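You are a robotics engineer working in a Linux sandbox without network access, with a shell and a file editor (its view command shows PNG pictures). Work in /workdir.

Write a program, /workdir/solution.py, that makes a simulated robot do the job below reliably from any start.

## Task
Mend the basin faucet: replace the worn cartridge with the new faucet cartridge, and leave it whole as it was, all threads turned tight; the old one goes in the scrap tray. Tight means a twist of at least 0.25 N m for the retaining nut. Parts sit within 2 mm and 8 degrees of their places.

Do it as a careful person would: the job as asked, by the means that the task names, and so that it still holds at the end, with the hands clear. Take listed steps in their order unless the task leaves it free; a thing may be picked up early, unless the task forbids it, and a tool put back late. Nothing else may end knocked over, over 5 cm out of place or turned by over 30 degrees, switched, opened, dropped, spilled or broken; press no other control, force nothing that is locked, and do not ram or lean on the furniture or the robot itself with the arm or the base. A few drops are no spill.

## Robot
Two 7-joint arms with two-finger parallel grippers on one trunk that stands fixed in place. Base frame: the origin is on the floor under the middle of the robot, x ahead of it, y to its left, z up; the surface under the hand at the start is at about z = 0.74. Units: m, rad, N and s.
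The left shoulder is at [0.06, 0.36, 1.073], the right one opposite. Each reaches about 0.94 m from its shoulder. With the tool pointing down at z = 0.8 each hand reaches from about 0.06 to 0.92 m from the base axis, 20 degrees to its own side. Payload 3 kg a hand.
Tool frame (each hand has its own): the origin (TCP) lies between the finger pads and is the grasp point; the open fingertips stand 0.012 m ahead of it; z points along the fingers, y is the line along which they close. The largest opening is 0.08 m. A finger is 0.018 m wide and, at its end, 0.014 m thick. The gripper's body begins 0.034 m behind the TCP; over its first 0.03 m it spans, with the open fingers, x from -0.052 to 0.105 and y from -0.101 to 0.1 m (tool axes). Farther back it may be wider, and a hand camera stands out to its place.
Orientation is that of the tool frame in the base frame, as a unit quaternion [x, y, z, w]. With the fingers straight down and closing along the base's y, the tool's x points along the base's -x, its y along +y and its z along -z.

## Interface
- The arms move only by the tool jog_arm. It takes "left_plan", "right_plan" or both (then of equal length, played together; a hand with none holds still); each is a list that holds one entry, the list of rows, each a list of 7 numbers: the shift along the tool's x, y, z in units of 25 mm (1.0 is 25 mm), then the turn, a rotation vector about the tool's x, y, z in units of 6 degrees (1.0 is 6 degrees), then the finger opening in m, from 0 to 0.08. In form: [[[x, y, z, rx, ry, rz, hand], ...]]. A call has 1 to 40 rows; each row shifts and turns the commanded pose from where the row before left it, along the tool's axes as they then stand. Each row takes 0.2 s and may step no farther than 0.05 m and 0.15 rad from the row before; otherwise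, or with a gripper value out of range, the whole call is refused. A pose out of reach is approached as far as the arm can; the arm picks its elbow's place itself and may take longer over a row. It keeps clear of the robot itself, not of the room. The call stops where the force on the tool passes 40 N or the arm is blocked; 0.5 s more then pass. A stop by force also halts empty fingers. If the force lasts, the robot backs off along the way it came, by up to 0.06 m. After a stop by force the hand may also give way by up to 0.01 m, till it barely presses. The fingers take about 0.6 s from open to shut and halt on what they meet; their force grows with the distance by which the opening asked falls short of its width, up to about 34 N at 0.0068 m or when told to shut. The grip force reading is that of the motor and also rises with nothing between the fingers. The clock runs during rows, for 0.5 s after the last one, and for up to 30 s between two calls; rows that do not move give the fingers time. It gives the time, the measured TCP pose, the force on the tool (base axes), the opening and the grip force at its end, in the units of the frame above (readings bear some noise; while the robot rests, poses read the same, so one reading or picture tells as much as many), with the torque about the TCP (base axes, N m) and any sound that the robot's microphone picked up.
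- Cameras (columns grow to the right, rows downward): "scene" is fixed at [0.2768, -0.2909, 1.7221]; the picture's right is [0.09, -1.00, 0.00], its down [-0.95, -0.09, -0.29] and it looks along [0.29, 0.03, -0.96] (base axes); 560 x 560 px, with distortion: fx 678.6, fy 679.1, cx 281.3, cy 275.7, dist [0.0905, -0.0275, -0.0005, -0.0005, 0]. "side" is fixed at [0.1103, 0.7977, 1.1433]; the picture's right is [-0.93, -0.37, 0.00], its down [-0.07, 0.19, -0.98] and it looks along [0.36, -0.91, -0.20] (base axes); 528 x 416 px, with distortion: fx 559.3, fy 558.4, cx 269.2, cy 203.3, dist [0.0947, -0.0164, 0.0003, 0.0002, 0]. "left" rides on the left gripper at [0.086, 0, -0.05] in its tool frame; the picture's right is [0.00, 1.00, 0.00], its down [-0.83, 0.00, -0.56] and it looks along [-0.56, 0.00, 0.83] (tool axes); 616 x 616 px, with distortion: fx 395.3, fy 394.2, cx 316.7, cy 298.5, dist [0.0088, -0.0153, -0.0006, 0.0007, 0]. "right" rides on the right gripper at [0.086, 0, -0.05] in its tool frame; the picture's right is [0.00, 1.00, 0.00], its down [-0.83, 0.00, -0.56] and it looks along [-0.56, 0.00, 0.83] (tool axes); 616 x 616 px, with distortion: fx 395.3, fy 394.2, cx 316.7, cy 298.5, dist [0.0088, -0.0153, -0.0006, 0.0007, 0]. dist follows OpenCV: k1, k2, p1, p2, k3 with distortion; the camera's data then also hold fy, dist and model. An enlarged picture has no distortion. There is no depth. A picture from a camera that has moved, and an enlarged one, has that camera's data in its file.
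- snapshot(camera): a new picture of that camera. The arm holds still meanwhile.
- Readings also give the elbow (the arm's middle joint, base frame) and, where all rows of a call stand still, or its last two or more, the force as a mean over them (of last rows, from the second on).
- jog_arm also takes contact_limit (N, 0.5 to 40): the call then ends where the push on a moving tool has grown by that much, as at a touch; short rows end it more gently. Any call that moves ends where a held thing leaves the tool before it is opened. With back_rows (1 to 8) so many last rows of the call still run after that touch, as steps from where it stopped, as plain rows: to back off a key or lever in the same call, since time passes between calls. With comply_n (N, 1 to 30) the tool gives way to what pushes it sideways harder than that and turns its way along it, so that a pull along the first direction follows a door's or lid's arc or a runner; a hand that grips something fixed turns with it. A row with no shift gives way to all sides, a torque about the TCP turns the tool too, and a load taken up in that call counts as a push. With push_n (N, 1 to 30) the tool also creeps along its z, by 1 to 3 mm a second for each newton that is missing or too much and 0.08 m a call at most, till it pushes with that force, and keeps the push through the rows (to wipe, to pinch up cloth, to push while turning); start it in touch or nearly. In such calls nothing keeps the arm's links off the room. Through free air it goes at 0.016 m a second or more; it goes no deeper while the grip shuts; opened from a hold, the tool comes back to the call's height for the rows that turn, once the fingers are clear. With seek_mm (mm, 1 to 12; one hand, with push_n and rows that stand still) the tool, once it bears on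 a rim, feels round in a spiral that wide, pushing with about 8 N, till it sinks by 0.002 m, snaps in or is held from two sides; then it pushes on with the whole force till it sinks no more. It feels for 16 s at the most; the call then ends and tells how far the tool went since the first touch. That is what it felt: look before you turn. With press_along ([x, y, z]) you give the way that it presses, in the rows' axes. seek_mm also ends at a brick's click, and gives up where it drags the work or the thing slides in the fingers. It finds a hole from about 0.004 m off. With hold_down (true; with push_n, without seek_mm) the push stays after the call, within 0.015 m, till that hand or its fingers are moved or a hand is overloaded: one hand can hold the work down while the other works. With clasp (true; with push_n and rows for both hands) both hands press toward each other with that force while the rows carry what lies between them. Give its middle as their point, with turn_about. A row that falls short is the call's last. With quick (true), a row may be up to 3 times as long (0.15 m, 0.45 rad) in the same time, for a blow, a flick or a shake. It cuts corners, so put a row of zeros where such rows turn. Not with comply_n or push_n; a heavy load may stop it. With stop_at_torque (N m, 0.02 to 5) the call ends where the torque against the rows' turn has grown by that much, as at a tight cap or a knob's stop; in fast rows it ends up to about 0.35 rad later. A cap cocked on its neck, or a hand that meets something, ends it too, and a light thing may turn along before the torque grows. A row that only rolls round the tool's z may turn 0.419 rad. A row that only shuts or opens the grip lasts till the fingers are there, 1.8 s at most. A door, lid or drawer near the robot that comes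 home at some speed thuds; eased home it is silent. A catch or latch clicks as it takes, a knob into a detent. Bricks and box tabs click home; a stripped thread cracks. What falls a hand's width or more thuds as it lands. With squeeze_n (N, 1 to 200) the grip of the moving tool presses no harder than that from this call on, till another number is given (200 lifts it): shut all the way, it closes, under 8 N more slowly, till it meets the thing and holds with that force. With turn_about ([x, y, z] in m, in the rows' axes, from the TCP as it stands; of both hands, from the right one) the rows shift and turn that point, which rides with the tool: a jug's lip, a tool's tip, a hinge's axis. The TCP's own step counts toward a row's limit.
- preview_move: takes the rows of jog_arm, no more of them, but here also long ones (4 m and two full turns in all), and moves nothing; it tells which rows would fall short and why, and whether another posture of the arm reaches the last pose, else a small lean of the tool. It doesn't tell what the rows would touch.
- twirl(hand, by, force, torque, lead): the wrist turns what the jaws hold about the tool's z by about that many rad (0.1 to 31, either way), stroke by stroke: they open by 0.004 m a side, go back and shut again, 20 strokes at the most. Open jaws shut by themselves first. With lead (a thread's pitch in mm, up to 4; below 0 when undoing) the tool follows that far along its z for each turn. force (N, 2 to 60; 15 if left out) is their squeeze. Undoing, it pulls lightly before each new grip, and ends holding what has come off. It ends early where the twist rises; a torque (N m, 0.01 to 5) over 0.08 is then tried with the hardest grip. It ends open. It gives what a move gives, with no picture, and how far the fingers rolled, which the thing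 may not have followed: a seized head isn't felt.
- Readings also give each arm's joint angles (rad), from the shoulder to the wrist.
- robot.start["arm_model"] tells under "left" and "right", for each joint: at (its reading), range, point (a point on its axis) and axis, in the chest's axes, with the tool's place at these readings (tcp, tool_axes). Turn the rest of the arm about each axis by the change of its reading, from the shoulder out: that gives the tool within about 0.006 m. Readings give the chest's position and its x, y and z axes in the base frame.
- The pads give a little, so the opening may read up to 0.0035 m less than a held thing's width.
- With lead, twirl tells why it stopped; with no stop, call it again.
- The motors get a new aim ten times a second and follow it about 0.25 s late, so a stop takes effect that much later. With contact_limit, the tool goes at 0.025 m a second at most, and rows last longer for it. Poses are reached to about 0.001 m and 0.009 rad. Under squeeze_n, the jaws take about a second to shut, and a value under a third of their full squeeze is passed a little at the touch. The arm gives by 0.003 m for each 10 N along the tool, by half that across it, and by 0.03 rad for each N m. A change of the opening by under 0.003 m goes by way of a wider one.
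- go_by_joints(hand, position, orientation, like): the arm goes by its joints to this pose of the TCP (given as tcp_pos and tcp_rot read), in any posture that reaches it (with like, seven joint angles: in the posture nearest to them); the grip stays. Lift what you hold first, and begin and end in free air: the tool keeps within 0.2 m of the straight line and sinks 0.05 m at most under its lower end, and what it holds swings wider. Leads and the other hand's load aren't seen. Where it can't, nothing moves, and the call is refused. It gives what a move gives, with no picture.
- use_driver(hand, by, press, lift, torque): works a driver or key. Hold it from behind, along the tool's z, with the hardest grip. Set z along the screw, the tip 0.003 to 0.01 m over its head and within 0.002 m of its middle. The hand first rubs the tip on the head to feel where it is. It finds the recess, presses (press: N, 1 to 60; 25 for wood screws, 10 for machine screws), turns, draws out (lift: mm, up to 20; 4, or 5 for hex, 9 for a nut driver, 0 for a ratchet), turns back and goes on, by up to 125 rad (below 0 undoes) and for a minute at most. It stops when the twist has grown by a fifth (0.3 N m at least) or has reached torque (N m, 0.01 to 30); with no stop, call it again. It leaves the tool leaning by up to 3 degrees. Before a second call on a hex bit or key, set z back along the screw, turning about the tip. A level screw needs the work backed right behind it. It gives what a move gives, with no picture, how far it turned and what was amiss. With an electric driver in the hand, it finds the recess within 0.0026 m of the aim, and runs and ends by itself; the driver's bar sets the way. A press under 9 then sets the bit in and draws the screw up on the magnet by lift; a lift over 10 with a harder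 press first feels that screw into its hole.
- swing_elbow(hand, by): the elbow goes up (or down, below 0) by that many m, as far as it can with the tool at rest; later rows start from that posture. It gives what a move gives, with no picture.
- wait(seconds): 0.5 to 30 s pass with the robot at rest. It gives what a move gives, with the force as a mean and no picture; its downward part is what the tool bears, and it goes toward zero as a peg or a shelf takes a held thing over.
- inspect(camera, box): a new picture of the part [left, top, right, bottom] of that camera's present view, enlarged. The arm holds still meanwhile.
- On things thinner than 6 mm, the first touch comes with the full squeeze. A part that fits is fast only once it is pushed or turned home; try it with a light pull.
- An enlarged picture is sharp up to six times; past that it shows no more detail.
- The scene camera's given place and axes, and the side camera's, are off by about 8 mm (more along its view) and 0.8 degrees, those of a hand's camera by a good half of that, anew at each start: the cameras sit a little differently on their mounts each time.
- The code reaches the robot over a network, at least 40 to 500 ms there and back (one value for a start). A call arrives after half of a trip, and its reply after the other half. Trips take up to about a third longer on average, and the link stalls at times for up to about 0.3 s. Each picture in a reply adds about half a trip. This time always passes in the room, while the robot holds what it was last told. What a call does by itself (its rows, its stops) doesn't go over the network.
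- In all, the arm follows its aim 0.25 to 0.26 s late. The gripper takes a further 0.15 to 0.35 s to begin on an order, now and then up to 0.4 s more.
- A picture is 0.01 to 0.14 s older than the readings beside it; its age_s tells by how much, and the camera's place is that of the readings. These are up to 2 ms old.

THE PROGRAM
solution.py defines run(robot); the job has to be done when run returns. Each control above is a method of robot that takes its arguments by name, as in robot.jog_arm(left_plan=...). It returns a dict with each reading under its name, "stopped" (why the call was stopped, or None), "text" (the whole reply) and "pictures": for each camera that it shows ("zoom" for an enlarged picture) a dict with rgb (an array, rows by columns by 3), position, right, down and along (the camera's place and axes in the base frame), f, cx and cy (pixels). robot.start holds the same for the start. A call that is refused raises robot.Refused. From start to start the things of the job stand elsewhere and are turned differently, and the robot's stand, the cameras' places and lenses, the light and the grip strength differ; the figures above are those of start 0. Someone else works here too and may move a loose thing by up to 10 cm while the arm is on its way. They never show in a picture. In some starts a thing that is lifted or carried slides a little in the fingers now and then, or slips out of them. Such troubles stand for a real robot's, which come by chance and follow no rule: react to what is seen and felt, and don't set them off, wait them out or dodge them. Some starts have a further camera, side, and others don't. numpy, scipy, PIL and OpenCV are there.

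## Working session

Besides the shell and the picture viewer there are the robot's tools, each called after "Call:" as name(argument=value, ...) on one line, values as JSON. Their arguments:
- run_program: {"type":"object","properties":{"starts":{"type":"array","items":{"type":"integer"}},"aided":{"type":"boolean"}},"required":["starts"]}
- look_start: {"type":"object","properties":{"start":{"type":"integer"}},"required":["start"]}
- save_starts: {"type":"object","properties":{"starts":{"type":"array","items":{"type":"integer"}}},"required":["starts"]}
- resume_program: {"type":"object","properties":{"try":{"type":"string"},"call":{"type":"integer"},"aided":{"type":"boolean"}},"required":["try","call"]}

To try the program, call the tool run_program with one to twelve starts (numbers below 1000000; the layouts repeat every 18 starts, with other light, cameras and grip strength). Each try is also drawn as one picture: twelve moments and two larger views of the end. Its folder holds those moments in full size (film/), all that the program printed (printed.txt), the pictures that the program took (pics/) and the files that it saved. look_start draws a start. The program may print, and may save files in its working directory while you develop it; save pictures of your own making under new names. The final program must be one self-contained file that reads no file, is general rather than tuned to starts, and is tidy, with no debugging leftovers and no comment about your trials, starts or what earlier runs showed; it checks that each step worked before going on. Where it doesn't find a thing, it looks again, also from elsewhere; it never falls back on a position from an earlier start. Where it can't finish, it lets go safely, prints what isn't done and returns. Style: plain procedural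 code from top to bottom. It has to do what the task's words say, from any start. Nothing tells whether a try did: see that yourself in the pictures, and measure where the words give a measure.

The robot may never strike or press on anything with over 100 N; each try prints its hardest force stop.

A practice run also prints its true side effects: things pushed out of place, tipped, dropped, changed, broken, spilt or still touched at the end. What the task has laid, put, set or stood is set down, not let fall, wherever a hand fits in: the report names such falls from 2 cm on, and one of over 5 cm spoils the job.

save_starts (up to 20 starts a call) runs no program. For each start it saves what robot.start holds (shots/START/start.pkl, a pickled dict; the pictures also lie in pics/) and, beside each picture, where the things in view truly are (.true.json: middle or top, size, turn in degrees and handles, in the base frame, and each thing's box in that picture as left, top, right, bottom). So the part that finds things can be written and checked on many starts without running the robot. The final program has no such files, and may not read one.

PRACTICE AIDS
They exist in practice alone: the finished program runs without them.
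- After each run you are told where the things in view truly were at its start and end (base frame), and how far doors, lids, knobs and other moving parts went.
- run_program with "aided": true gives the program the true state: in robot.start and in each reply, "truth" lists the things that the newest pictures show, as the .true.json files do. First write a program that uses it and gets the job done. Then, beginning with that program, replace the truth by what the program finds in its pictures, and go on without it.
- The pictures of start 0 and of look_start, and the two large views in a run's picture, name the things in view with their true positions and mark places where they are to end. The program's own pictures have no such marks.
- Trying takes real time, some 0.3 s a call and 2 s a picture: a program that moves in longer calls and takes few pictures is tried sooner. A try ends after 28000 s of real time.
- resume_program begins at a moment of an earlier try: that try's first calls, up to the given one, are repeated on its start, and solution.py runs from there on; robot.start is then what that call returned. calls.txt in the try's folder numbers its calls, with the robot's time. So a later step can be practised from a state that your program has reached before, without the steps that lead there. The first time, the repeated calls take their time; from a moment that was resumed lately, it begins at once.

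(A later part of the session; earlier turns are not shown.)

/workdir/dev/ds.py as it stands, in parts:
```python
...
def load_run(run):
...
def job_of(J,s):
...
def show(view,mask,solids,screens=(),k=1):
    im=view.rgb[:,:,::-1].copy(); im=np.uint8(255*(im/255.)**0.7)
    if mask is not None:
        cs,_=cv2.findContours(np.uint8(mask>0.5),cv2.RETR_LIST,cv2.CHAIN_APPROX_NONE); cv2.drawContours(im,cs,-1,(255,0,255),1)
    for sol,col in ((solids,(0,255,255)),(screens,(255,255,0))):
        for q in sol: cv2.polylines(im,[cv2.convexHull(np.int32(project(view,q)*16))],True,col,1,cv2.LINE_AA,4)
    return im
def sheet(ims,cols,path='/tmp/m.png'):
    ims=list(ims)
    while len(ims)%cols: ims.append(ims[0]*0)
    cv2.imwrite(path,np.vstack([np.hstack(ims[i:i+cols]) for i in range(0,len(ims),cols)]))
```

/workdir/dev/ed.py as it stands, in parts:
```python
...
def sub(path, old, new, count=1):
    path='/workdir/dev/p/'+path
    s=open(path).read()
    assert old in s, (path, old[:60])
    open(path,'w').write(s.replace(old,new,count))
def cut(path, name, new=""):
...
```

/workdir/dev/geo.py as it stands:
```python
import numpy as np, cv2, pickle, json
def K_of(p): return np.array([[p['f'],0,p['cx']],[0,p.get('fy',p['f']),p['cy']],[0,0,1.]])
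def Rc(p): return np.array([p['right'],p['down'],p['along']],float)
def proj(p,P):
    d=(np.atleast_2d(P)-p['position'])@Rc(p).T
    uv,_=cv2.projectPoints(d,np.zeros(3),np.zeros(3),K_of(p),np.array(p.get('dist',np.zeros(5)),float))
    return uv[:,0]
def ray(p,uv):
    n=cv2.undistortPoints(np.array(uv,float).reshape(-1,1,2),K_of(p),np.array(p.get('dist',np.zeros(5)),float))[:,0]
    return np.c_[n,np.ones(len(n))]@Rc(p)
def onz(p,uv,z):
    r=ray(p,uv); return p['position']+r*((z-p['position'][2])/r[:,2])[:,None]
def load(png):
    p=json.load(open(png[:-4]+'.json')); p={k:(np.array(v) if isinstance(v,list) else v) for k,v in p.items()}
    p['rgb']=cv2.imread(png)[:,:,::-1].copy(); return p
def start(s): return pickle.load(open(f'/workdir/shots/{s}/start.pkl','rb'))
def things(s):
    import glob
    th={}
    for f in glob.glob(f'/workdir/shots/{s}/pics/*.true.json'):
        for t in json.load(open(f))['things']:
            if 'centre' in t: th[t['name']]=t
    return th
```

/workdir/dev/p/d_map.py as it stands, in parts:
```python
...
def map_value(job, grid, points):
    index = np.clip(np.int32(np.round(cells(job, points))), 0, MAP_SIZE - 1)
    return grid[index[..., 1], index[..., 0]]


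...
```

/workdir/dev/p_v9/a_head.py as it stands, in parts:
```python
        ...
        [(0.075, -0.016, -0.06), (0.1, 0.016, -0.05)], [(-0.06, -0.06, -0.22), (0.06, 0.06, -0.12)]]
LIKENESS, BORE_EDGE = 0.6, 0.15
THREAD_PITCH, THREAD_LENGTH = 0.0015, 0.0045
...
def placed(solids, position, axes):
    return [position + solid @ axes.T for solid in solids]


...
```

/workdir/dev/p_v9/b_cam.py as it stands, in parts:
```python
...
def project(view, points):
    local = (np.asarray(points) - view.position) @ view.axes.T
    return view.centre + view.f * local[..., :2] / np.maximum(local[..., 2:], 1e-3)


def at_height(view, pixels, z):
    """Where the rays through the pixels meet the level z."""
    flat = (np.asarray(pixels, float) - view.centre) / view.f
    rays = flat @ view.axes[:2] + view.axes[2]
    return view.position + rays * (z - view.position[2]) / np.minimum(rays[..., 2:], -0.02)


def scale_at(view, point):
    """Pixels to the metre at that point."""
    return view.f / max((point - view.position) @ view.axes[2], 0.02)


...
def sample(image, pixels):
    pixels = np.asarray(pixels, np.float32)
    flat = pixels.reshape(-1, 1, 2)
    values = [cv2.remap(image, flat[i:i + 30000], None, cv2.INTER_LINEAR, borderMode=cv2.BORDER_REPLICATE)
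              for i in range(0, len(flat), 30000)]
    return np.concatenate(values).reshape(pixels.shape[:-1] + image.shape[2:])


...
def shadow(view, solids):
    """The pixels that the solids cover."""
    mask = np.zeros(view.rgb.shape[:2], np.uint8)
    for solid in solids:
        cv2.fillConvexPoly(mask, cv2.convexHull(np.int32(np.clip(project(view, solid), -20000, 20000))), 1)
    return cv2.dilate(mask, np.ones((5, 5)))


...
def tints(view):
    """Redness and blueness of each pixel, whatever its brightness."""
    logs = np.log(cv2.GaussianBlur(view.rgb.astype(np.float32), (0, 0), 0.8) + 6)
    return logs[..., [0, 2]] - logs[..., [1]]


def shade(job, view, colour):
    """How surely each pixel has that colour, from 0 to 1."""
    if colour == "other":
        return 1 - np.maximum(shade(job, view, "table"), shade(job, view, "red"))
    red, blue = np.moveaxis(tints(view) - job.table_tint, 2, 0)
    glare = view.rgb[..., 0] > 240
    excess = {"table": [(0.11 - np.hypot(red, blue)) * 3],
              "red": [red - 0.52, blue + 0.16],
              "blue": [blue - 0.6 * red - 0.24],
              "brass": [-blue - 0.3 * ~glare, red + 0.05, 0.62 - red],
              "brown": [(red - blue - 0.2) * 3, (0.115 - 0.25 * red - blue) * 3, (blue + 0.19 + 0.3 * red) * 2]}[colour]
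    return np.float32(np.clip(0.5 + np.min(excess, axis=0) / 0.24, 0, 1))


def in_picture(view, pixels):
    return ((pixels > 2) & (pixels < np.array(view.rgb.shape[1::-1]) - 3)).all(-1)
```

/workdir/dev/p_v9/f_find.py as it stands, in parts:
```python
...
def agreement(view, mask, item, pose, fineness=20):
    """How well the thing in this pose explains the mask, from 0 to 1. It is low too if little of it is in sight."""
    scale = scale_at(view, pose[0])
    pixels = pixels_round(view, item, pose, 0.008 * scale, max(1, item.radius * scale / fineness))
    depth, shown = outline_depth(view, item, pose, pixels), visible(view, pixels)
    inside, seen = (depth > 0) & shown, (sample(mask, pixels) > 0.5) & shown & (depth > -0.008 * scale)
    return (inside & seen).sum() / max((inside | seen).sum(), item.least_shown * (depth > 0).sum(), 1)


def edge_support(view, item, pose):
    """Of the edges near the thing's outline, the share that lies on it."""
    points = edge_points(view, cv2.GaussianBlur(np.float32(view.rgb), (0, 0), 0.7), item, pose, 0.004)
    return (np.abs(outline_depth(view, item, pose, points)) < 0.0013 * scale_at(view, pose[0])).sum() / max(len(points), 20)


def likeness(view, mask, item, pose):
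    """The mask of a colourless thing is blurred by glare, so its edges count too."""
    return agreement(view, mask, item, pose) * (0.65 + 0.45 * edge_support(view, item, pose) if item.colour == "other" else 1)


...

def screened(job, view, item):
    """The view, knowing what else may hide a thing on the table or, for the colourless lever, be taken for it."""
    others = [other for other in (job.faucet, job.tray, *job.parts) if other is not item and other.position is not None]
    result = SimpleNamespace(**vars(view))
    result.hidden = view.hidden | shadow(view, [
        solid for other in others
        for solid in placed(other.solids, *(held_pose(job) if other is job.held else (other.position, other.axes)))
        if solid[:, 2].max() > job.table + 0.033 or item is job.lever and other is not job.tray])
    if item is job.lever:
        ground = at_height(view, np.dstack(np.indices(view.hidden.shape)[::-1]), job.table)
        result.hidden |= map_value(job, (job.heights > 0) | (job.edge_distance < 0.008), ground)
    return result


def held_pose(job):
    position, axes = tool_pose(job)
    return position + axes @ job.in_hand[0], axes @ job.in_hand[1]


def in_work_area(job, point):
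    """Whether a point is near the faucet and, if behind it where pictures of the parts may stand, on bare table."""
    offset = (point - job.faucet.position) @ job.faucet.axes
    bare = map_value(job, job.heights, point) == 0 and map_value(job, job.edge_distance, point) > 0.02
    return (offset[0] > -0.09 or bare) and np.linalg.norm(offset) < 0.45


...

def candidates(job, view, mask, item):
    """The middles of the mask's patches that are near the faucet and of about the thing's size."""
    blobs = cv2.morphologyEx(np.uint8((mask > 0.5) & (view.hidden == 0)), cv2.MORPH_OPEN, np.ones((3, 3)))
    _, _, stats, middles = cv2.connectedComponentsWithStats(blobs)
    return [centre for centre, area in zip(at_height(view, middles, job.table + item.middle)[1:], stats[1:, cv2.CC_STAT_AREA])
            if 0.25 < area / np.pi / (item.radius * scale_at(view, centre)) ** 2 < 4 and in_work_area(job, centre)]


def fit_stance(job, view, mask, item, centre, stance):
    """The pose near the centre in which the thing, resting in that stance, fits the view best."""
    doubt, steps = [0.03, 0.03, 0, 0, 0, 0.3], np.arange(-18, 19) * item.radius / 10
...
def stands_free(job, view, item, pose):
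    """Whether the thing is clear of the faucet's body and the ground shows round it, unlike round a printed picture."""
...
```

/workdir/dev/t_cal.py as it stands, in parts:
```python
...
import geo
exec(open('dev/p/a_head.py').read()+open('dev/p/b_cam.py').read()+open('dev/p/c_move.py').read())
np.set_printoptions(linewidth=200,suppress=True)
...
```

View /tmp/m.png

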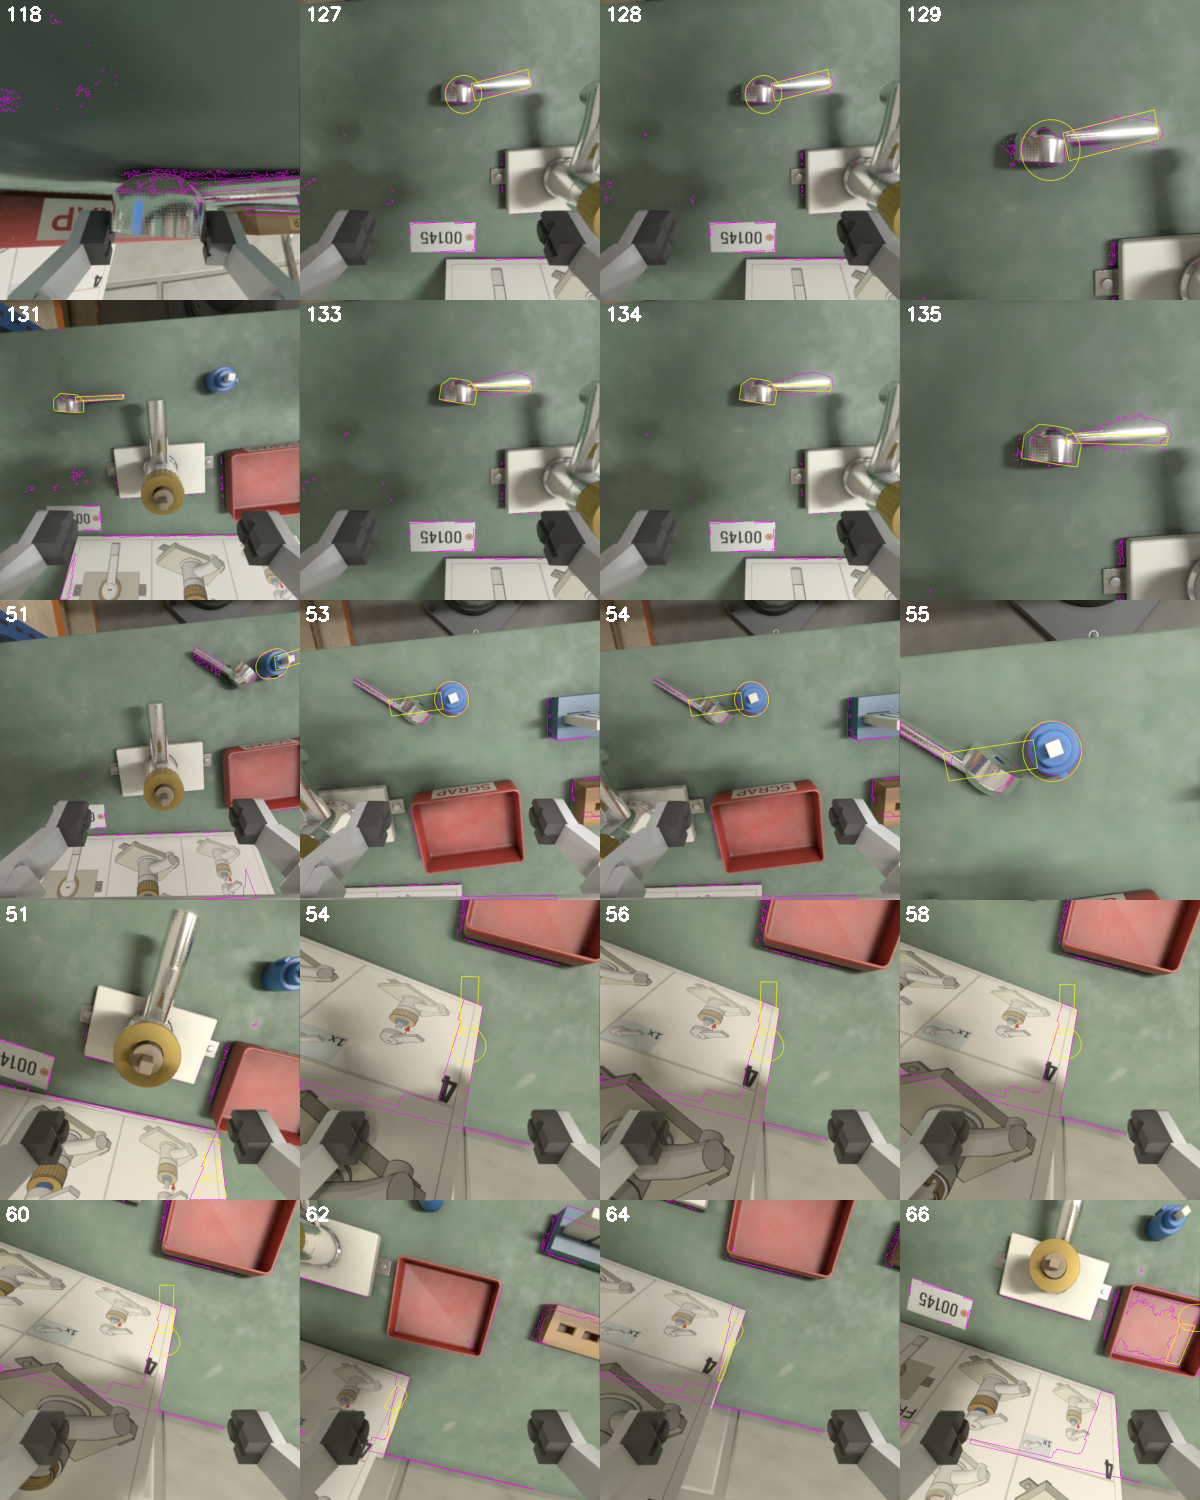

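```bash
cd /workdir && python - <<'E'
import glob,re
n=0
for f in sorted(glob.glob('runs/0[3-5]*/log.txt')):
    L=open(f).read().split('\n')
    if any('DROP' in l or 'CYCLE' in l for l in L) or not any('DONE worn' in l or 'Slipped' in l for l in L): continue
    if f[5:8] in('054','055'): continue
    n+=1; last=-9
    for i,l in enumerate(L):
        if 'Slipped' in l and i>last+4:
            last=i
            nx=[x for x in L[i:i+14] if re.search(r'find (lever|nut|new|worn)|find_on_faucet True|GiveUp',x)]
            s=re.sub(r'\s+',' ',nx[0][8:]) if nx else ''
            print(f[5:17],l.split()[3][:8],re.sub(r'ERR.*truetilt','T',s).replace(' cartridge','').replace('find','')[:70])
print(n)
E
cat dev/t_lever.py; ls runs/*/calls.pkl | wc -l
```

```text
036_start207 glide 145  worn at [ -9.4 -72.6 18. ] y-1 t0 T 0
039_start210 glide 47  lever at [87.5 17.3 25.7] y57 t176 T 175
047_start207 lift 105  lever at [118.9 -61.8 25.7] y111 t176 T 175
047_start229 glide 186  lever at [73.9 91.1 -0.4] y69 t0 T 0
047_start233 glide 284  lever at [ 74.9 -79.5 25.7] y-166 t176 T 174
047_start233 lift 300  lever at [ 71.6 -74.9 25.7] y-162 t176 T 174
047_start234 glide 399  lever at [ -1.9 -364.1 21. ] y-8 t90 T 175
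049_start250 glide 145 !!  GiveUp('the worn was not found')
049_start251 lift 100 _on_faucet True nut at [-0.5 -0.2 91.2] y0 t0 T 0
049_start251 lift 160  new at [63.6 60.7 0. ] y-94 t0 T 0
049_start251 glide 272  lever at [102.2 -86.7 6.9] y-50 t21 T 21
049_start255 glide 150  new at [70. 38.5 0. ] y-66 t0 T 0
049_start255 glide 270  lever at [134.5 -69.7 0.1] y-34 t0 T 0
049_start256 glide 56  lever at [108.1 108.1 -0.4] y-98 t0 T 0
049_start258 glide 245  lever at [83. 84. -0.3] y72 t0 T 0
052_start274 lift 103 _on_faucet True nut at [-0.1 0.1 91.6] y-153 t1 T 0
052_start278 glide 165  nut at [77.3 94.8 0. ] y-172 t0 T 0
052_start281 lift 104 _on_faucet True nut at [ 0. -0.2 91.6] y-157 t1 T 0
053_start284 glide 111  lever at [131.9 49. 25.7] y-26 t176 T 175
053_start287 glide 245  lever at [ 91.4 -129.6 25.7] y17 t176 T 175
053_start289 glide 56  lever at [ 71.5 -55.1 -0.1] y-113 t0 T 0
053_start293 glide 145  new at [ 52.9 -49.5 17.5] y-156 t90 T 90
053_start294 glide 257  lever at [65.9 87.1 -0.7] y53 t0 T 0
056_start345 lift 107 _on_faucet True nut at [-0.2 -0.1 90.9] y-165 t1 T 0
73
exec(open('/workdir/dev/ds.py').read())
import time,sys
from multiprocessing import Pool
keep=pickle.load(open('/tmp/lever_keep.pkl','rb'))
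spot_dots=lambda job,view: False
def one(k):
    run,i,kind,tilt,c,s,J=keep[k]
    job=job_of(J,s); tmp=SimpleNamespace(); make_things(tmp); job.faucet.solids=tmp.faucet.solids
    it=job.lever; tmp.lever.position,tmp.lever.axes=it.position,it.axes; t0=time.time(); r=spot(job,it,s.view)
    err=(it.position+it.axes@[0.031,0,0.0157]-c)*1000
    v=screened(job,s.view,it); m=shade(job,s.view,it.colour)
    good=r and np.linalg.norm(err[:2])<4 and abs(np.degrees(tilt_of(it.axes))-tilt)<20
    p=project(s.view,c); h=0.075*scale_at(s.view,c); q=130/h
    im=show(s.view,m*(v.hidden==0),placed(it.solids,it.position,it.axes) if r else [])
    im=cv2.warpAffine(im,np.array([[q,0,130-q*p[0]],[0,q,130-q*p[1]]]),(260,260),flags=cv2.INTER_CUBIC)
    if r and np.linalg.norm(err)>60:
        p=project(s.view,it.position); im=cv2.warpAffine(show(s.view,m*(v.hidden==0),placed(it.solids,it.position,it.axes)),np.array([[q/2,0,130-q/2*p[0]],[0,q/2,130-q/2*p[1]]]),(260,260))
    name='%s:%d'%(run[5:].replace('_start','s'),i)
    cv2.putText(im,name,(3,14),0,0.5,(255,255,255),1)
    sc=(likeness if 'likeness' in globals() else agreement)(v,m,it,(it.position,it.axes))
    whole=in_picture(s.view,p+0.045*scale_at(s.view,c)*np.array([[1,1],[-1,-1]])).all()
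    return name,kind,tilt,r,good,err.round(1),sc,time.time()-t0,im,whole
if __name__=="__main__":
    cv2.setNumThreads(1)
    with Pool(2) as P: R=P.map(one,[k for k in range(len(keep)) if eval(sys.argv[1] if len(sys.argv)>1 else 'True',{'k':k,'tilt':keep[k][3],'run':keep[k][0]})])
    W=[r for r in R if r[9]]
    print('whole in view',len(W),'good',sum(r[4] for r in W),'wrong',sum(r[3] and not r[4] for r in R),'time %.1f'%np.mean([r[7] for r in R]))
    for lab,sel in (('side',[r for r in W if r[2]<120 and r[4]]),('up',[r for r in W if r[2]>120 and r[4]])):
        if sel: print(lab,len(sel),'score',np.percentile([r[6] for r in sel],[0,10,50]).round(2),'err',np.percentile([np.linalg.norm(r[5][:2]) for r in sel],[50,90,100]).round(1))
    bad=[r for r in R if not r[4] and (r[9] or r[3])]
    for r in bad: print(r[:4],r[5] if r[3] else '','%.2f'%r[6])
    if bad: sheet([r[8] for r in bad[:24]],6)
132
```

```bash
cd /workdir && ls -la runs/*/calls.pkl 2>/dev/null | awk '{printf "%s:%dM ", substr($9,6,12), $5/1e6}'; echo; cat > dev/mk_lever.py <<'E'
exec(open('/workdir/dev/ds.py').read())
import glob
keep=[]
for f in sorted(glob.glob('runs/*/calls.pkl')):
    run=f[:-10]
    if int(run[5:8])<int(sys.argv[1]): continue
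    import re
    if not re.search(r'lever.*truetilt (1[0-9][0-9]|[89][0-9])',open(run+'/log.txt').read()): continue
    S,J=load_run(run); n=0; lastpos=None
    for s in S:
        if s.cam!=J['hand'] or s.state['held'] or s.i<35: continue
        T=[t for t in s.reply.get('truth',[]) if t['name']=='faucet lever' and 'centre' in t]
        if T and T[0]['tilt']<60: continue
        if s.view.position[2]-J['table']<0.24 or s.view.axes[2][2]>-0.9: continue
        if s.view.rgb.shape[0]/scale_at(s.view,at_height(s.view,s.view.centre,J['table']))<0.19: continue
        if lastpos is not None and np.linalg.norm(lastpos[0]-s.view.position)<0.01 and lastpos[1]==s.kind: continue
        lastpos=s.view.position,s.kind
        keep.append((run,s.i,s.kind,T[0]['tilt'] if T else -1,np.array(T[0]['centre']) if T else np.array([5,5,0.]),s,J)); s.reply=None; n+=1
    print(run,n,end='; ')
pickle.dump(keep,open('/tmp/lever_keep.pkl','wb')); print(len(keep))
E
python dev/mk_lever.py 57; sed -n '1,45p' dev/p/b_cam.py
```

```text
010_start2/c:8M 011_start2/c:0M 012_start2/c:3M 012_start6/c:3M 012_start7/c:11M 013_start2/c:16M 013_start6/c:15M 014_start2/c:16M 015_start2/c:5M 016_start2/c:21M 017_start0/c:16M 017_start1/c:6M 017_start10/:17M 017_start11/:16M 017_start12/:15M 017_start13/:14M 017_start3/c:12M 017_start4/c:14M 017_start5/c:16M 017_start7/c:12M 017_start8/c:13M 017_start9/c:15M 018_start0/c:0M 018_start5/c:0M 019_start0/c:5M 020_start0/c:0M 021_start0/c:25M 022_start1/c:31M 022_start10/:35M 022_start13/:30M 022_start2/c:11M 022_start3/c:34M 022_start4/c:35M 022_start7/c:19M 022_start8/c:36M 022_start9/c:31M 026_start1/c:32M 026_start2/c:40M 026_start7/c:33M 026_start8/c:32M 026_start9/c:34M 031_start0/c:13M 031_start11/:11M 031_start14/:11M 032_start6/c:8M 033_start6/c:3M 034_start3/c:9M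 035_start0/c:27M 035_start11/:17M 036_start201:35M 036_start202:37M 036_start203:35M 036_start204:33M 036_start205:40M 036_start208:35M 039_start209:36M 039_start210:27M 039_start213:19M 039_start216:23M 040_start214:11M 042_start219:31M 043_start225:34M 043_start227:35M 043_start228:40M 043_start229:32M 043_start231:34M 043_start232:36M 043_start233:36M 043_start234:36M 043_start235:37M 043_start236:32M 044_start226:16M 045_start226:15M 049_start239:34M 049_start249:36M 049_start250:23M 049_start252:35M 049_start254:33M 049_start256:34M 049_start257:40M 049_start259:37M 050_start260:18M 050_start262:19M 050_start263:19M 050_start264:19M 050_start265:26M 050_start266:19M 050_start271:19M 051_start260:31M 051_start263:31M 052_start272:33M 052_start273:35M 052_start275:38M 052_start276:37M 052_start277:35M 052_start278:36M 052_start281:38M 052_start282:36M 052_start283:36M 053_start284:40M 053_start285:35M 053_start286:33M 053_start288:35M 053_start290:36M 053_start291:35M 053_start292:38M 053_start295:38M 054_start284:7M 055_start272:43M 055_start286:43M 056_start279:36M 056_start284:36M 056_start289:41M 056_start293:35M 056_start340:34M 056_start341:51M 056_start342:34M 056_start343:41M 056_start344:34M 056_start345:38M 056_start346:36M 056_start347:44M 057_start348:79M 057_start349:68M 057_start350:87M 057_start351:60M 057_start352:105M 057_start353:80M 057_start354:90M 057_start355:139M 057_start356:77M 057_start361:94M 
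runs/057_start348 46; runs/057_start349 36; runs/057_start350 35; runs/057_start351 27; runs/057_start353 58; runs/057_start354 10; runs/057_start355 38; runs/057_start356 25; runs/057_start361 20; 295


# ---------------------------------------------------------------- pictures

def as_view(picture):
    """A picture as an ideal pinhole view."""
    f, cx, cy = picture["f"], picture["cx"], picture["cy"]
    rgb = np.ascontiguousarray(picture["rgb"])
    if "dist" in picture:
        lens = np.array([[f, 0, cx], [0, picture.get("fy", f), cy], [0, 0, 1.0]])
        ideal = np.array([[f, 0, cx], [0, f, cy], [0, 0, 1.0]])
        rgb = cv2.undistort(rgb, lens, np.array(picture["dist"], float), None, ideal)
    axes = np.array([picture["right"], picture["down"], picture["along"]], float)
    return SimpleNamespace(rgb=rgb, f=f, centre=np.array([cx, cy], float), axes=axes,
                           position=np.array(picture["position"], float))


def corrected(view, mount):
    """The view with its camera shifted and turned on its mount."""
    result = SimpleNamespace(**vars(view))
    result.position = view.position + mount[:3] @ view.axes
    result.axes = turned(mount[3:]) @ view.axes
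    return result


def project(view, points):
    local = (np.asarray(points) - view.position) @ view.axes.T
    return view.centre + view.f * local[..., :2] / np.maximum(local[..., 2:], 1e-3)


def at_height(view, pixels, z):
    """Where the rays through the pixels meet the level z."""
    flat = (np.asarray(pixels, float) - view.centre) / view.f
    rays = flat @ view.axes[:2] + view.axes[2]
    return view.position + rays * (z - view.position[2]) / np.minimum(rays[..., 2:], -0.02)


def scale_at(view, point):
    """Pixels to the metre at that point."""
    return view.f / max((point - view.position) @ view.axes[2], 0.02)


def dot_pairs(view, scale):
    """The marks of each red and blue dot that show side by side, clearest first."""
    logs = np.log(view.rgb.astype(np.float32) + 12)
```

```bash
cd /workdir && cat dev/base.py; time python dev/t_lever.py "k%2==0" | cut -c1-90 | (head -3; grep -c .)
```

```text
import sys,pickle,glob,json; sys.path.insert(0,'/workdir/dev')
import geo
for f_ in sorted(glob.glob('/workdir/dev/p/[a-y]_*.py')): exec(compile(open(f_).read(),f_,'exec'))
np.set_printoptions(linewidth=200,suppress=True)
def V(png,mount=None):
    v=as_view(geo.load(png)); return v if mount is None else corrected(v,mount)
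def circ(c,r,n=90,R=np.eye(3)):
    a=np.linspace(0,2*np.pi,n); return c+(np.c_[np.cos(a),np.sin(a),0*a]*r)@R.T
def draw(im,v,P,col=(0,255,255),k=1):
    cv2.polylines(im,[np.round((project(v,P)*k+(k-1)/2)*16).astype(np.int32)],False,col,1,cv2.LINE_AA,4)
whole in view 79 good 35 wrong 57 time 6.0
side 10 score [0.55 0.55 0.65] err [1.5 3.9 4. ]
up 25 score [0.64 0.73 0.89] err [0.9 2.  3.6]
0
real	7m39.962s
user	15m4.627s
sys	0m3.619s
```

View /tmp/m.png

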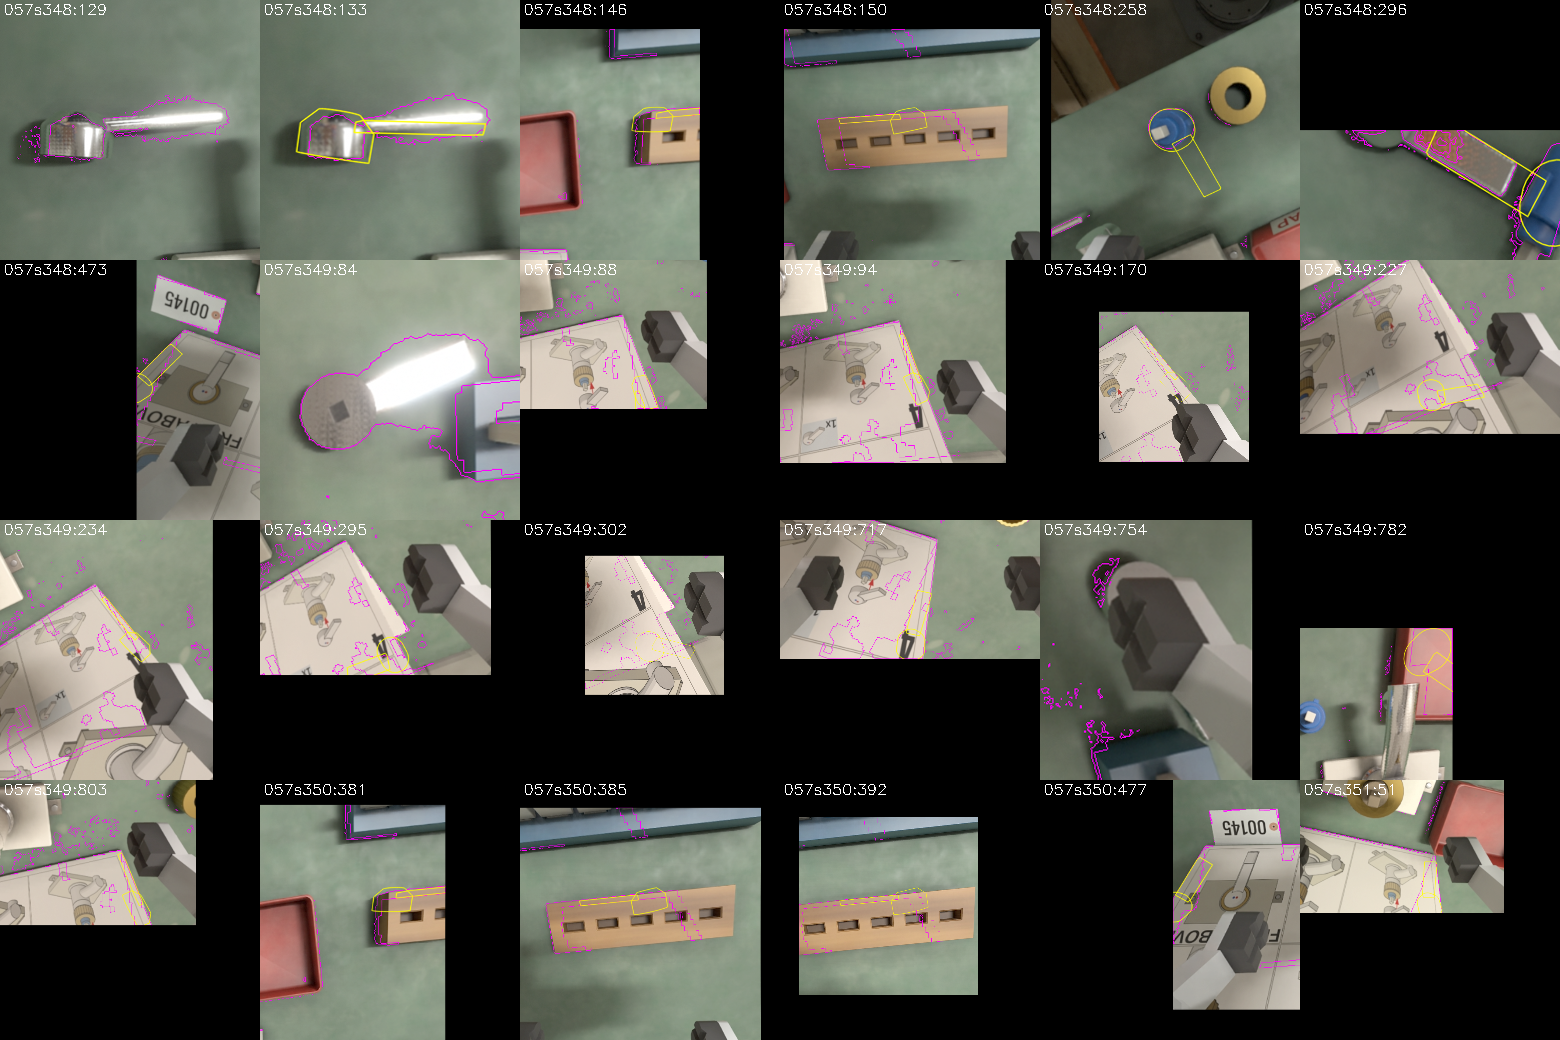

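```bash
cd /workdir && python - <<'E'
exec(open('dev/ed.py').read())
sub('b_cam.py','''    if colour == "other":
        return 1 - np.maximum(shade(job, view, "table"), shade(job, view, "red"))
    red, blue = np.moveaxis(tints(view) - job.table_tint, 2, 0)
''','''    if colour == "other":
        other = 1 - np.max([shade(job, view, name) for name in ("table", "red", "strong")], axis=0)
        from_glare = distance_from(view.rgb.min(2) > 235) / view.f
        return np.where((from_glare > 0) & (from_glare < HALO), np.minimum(other, 0.5), other)
    red, blue = np.moveaxis(tints(view) - job.table_tint, 2, 0)
''')
sub('b_cam.py','''    """How surely each pixel has that colour, from 0 to 1."""''','''    """How surely each pixel has that colour, from 0 to 1. The pale halo round a glare is left undecided."""''')
sub('b_cam.py','''              "red": [red''','''              "strong": [np.abs(red - blue) - 0.38],
              "red": [red''')
sub('b_cam.py','''def shade(job''','''def distance_from(mask):
    return np.minimum(cv2.distanceTransform(np.uint8(~mask), cv2.DIST_L2, 5), 1e4)


def shade(job''')
sub('a_head.py','LIKENESS, BORE_EDGE = 0.6, 0.15','LIKENESS, BORE_EDGE, HALO = 0.6, 0.15, 0.06')
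sub('f_find.py','''    inside, seen = (depth > 0) & shown, (sample(mask, pixels) > 0.5) & shown & (depth > -0.008 * scale)
''','''    inside = (depth > 0) & shown
    seen = (sample(mask, pixels) > 0.5 - 0.001 * np.sign(depth)) & shown & (depth > -0.008 * scale)
''')
sub('f_find.py','np.uint8((mask > 0.5) & (view.hidden == 0))','np.uint8((mask > 0.5) & (view.hidden == 0))')
sub('f_find.py','''        ground = at_height(view, np.dstack(np.indices(view.hidden.shape)[::-1]), job.table)
        result.hidden |= map_value(job, (job.heights > 0) | (job.edge_distance < 0.008), ground)
    return result
''','''        result.hidden |= clutter(job, result)
    return result
''')
sub('f_find.py','''def screened(job''','''def clutter(job, view):
    """The pixels that show mapped things, what lies beyond the table, or a colourless patch too broad for a part."""
    pixels = np.dstack(np.indices(view.hidden.shape)[::-1])
    scale = scale_at(view, at_height(view, view.centre, job.table))
    patches = cv2.morphologyEx(np.uint8(shade(job, view, "other") > 0.5), cv2.MORPH_CLOSE, np.ones((5, 5)))
    covered = distance_from(distance_from(patches <= view.hidden) > 0.03 * scale) < 0.04 * scale
    heights = np.where(job.edge_distance < 0.008, 0.001, job.heights)
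    for level in (0, 0.015, 0.03, 0.05, 0.08, 0.12):
        covered |= map_value(job, heights, at_height(view, pixels, job.table + level)) > level
    return covered


def screened(job''')
E
cat > dev/t_mask.py <<'E'
"""candidates that the lever's mask yields, away from the true lever"""
exec(open('/workdir/dev/ds.py').read())
keep=pickle.load(open('/tmp/lever_keep.pkl','rb')); ims=[]; n=0; miss=[]
for k,(run,i,kind,tilt,c,s,J) in enumerate(keep):
    if k%2: continue
    job=job_of(J,s); v=screened(job,s.view,job.lever); m=shade(job,s.view,'other')
    C=candidates(job,v,m,job.lever); bad=[x for x in C if np.linalg.norm((x-c)[:2])>0.06]
    whole=in_picture(s.view,project(s.view,c)+0.045*scale_at(s.view,c)*np.array([[1,1],[-1,-1]])).all()
    lost=whole and len(C)==len(bad)
    if bad or lost:
        n+=1; im=show(s.view,m*(v.hidden==0),[]); im[v.hidden>0]//=2
        for x in bad: cv2.circle(im,tuple(np.int32(project(v,x)).tolist()),14,(0,255,255),3)
        im=cv2.resize(im,(250,250),interpolation=cv2.INTER_AREA); cv2.putText(im,'%d %s:%d'%(k,run[-3:],i)+' MISS'*bool(lost),(3,14),0,0.5,(255,255,255),1); ims.append(im)
print(n); sheet(ims[::1+len(ims)//25][:24],6)
E
time python dev/t_mask.py
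```

```text
47
real	0m34.616s
user	0m44.911s
sys	0m6.150s
```

View /tmp/m.png

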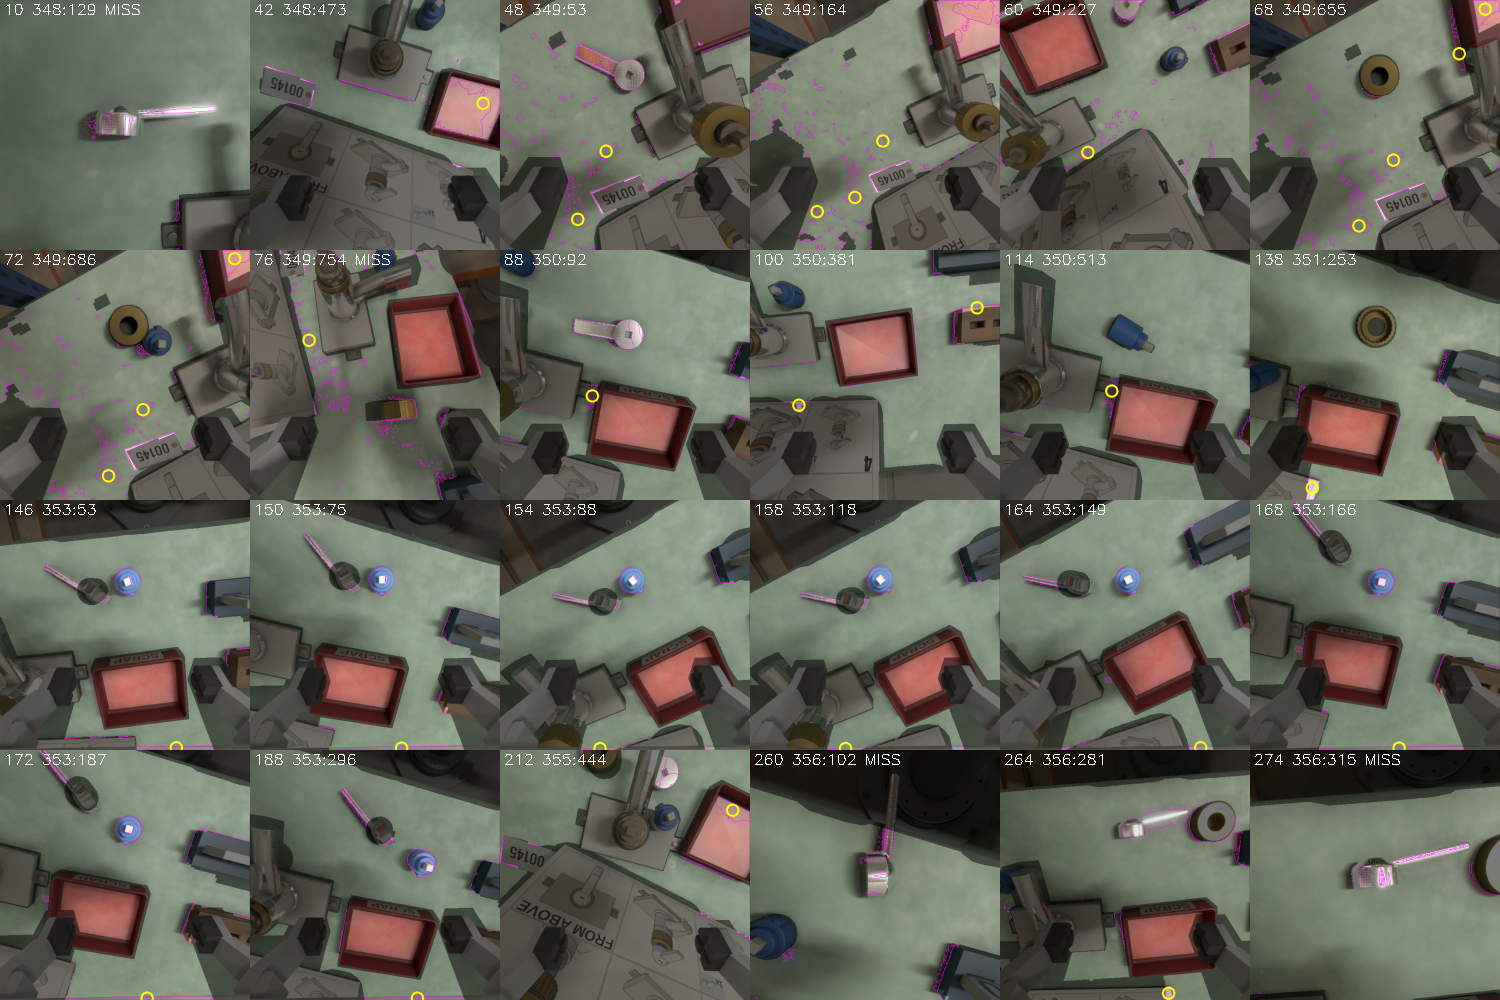

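```bash
cd /workdir && python - <<'E'
exec(open('dev/ed.py').read())
sub('b_cam.py','[np.abs(red - blue) - 0.38]','[np.abs(red - blue) - 0.38 + 0.15 * glare]')
cut('f_find.py','screened','''
def screened(job, view, item):
    """The view, knowing what else may hide a thing on the table or, for the colourless lever, be taken for it."""
    result = SimpleNamespace(**vars(view))
    for other in (job.faucet, job.tray, *job.parts):
        if other is not item and other.position is not None:
            solids = placed(other.solids, *(held_pose(job) if other is job.held else (other.position, other.axes)))
            lowest = 0 if item is job.lever and other is not job.tray else job.table + 0.033
            covered = shadow(view, [solid for solid in solids if solid[:, 2].max() > lowest])
            if other is job.faucet or cv2.mean(shade(job, view, other.colour), covered)[0] > 0.15:
                result.hidden = result.hidden | covered
    if item is job.lever:
        result.hidden |= clutter(job, result)
    return result
''')
cut('f_find.py','candidates','''
def candidates(job, view, mask, item):
    """The middles of the mask's patches that are near the faucet and of about the thing's size."""
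    blobs = cv2.morphologyEx(np.uint8((mask >= 0.5) & (view.hidden == 0)), cv2.MORPH_OPEN, np.ones((3, 3)))
    labels, weights = cv2.connectedComponents(blobs)[1].ravel(), np.where(mask > 0.5, 1, 0.2)
    areas, rows, columns = [np.bincount(labels, (weights * values).ravel())[1:] for values in (1, *np.indices(mask.shape))]
    centres = at_height(view, np.c_[columns / areas, rows / areas], job.table + item.middle)
    return [centre for centre, area in zip(centres, areas)
            if 0.25 < area / np.pi / (item.radius * scale_at(view, centre)) ** 2 < 4 and in_work_area(job, centre)]
''')
E
time python dev/t_lever.py "k%4==2 or k in (8,12,52,260,264)" | cut -c1-90 | head -3
```

```text
whole in view 34 good 18 wrong 12 time 3.7
side 6 score [0.57 0.66 0.77] err [1.4 1.8 1.9]
up 12 score [0.6  0.65 0.88] err [0.8 1.7 3.5]
real	2m38.763s
user	5m4.134s
sys	0m6.227s
```

View /tmp/m.png

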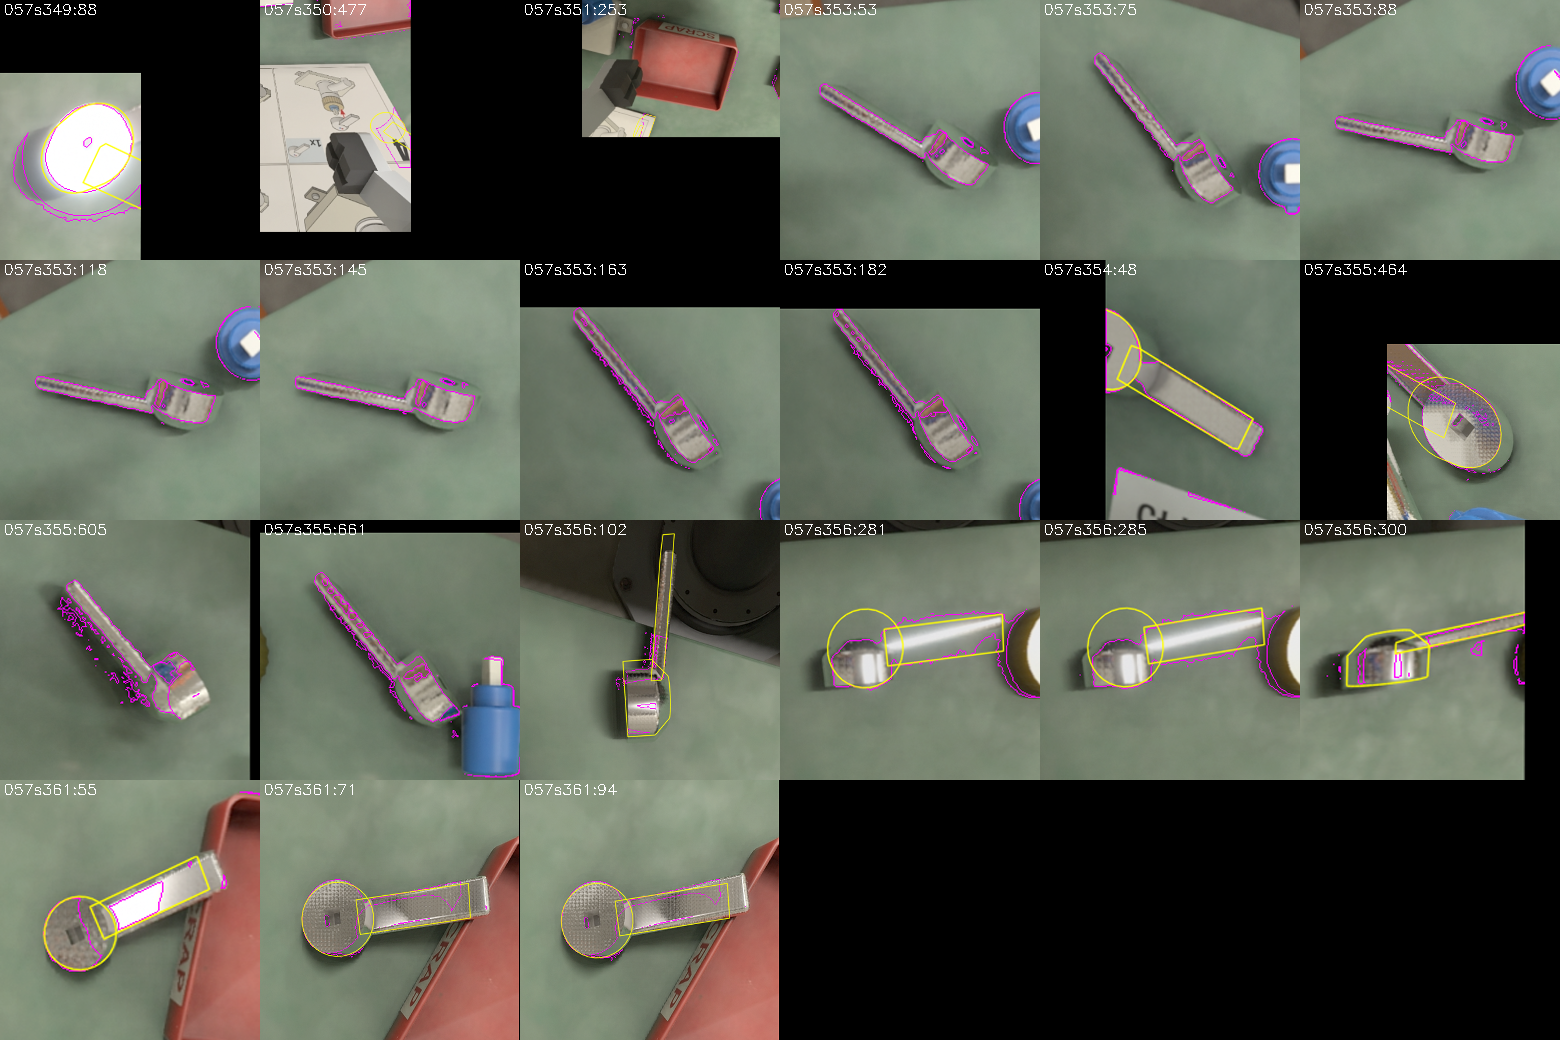

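```bash
cd /workdir && cat > dev/t_one.py <<'E'
exec(open('/workdir/dev/ds.py').read())
keep=pickle.load(open('/tmp/lever_keep.pkl','rb')); ims=[]
for name in sys.argv[1:]:
    run,i,kind,tilt,c,s,J=[k for k in keep if '%s:%d'%(k[0][-3:],k[1])==name][0]
    job=job_of(J,s); it=job.lever; v=screened(job,s.view,it); m=shade(job,s.view,'other')
    p=project(s.view,c); h=0.075*scale_at(s.view,c); q=130/h
    C=[x for x in candidates(job,v,m,it) if np.linalg.norm((x-c)[:2])<0.06]
    print(name,tilt,len(C),'max',s.view.rgb[int(p[1])-40:int(p[1])+40,int(p[0])-40:int(p[0])+40].min(2).max(),'table',np.median(s.view.rgb.reshape(-1,3),axis=0))
    for x in C[:1]:
        for st in it.stances:
            pose=fit_stance(job,v,m,it,x,st); t='%.2f %.2f %.2f %d'%(agreement(v,m,it,pose),edge_support(v,it,pose),likeness(v,m,it,pose),stands_free(job,v,it,pose))
            im=show(s.view,m*(v.hidden==0),placed(it.coloured if st is it.stances[0] else it.coloured_lying,*pose)); im[v.hidden>0]//=2
            im=cv2.warpAffine(im,np.array([[q,0,130-q*p[0]],[0,q,130-q*p[1]]]),(260,260),flags=cv2.INTER_CUBIC); cv2.putText(im,t,(3,14),0,0.5,(255,255,255),1); ims.append(im)
sheet(ims,6)
E
python dev/t_one.py 353:145 353:163 355:605 355:661 356:281 348:129
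```

```text
353:145 95 1 max 212 table [103. 113.  93.]
353:163 95 2 max 134 table [ 96. 105.  87.]
355:605 95 1 max 200 table [79. 92. 72.]
355:661 95 1 max 138 table [76. 87. 69.]
356:281 91 1 max 224 table [74. 74. 59.]
348:129 91 1 max 255 table [70. 81. 67.]
```

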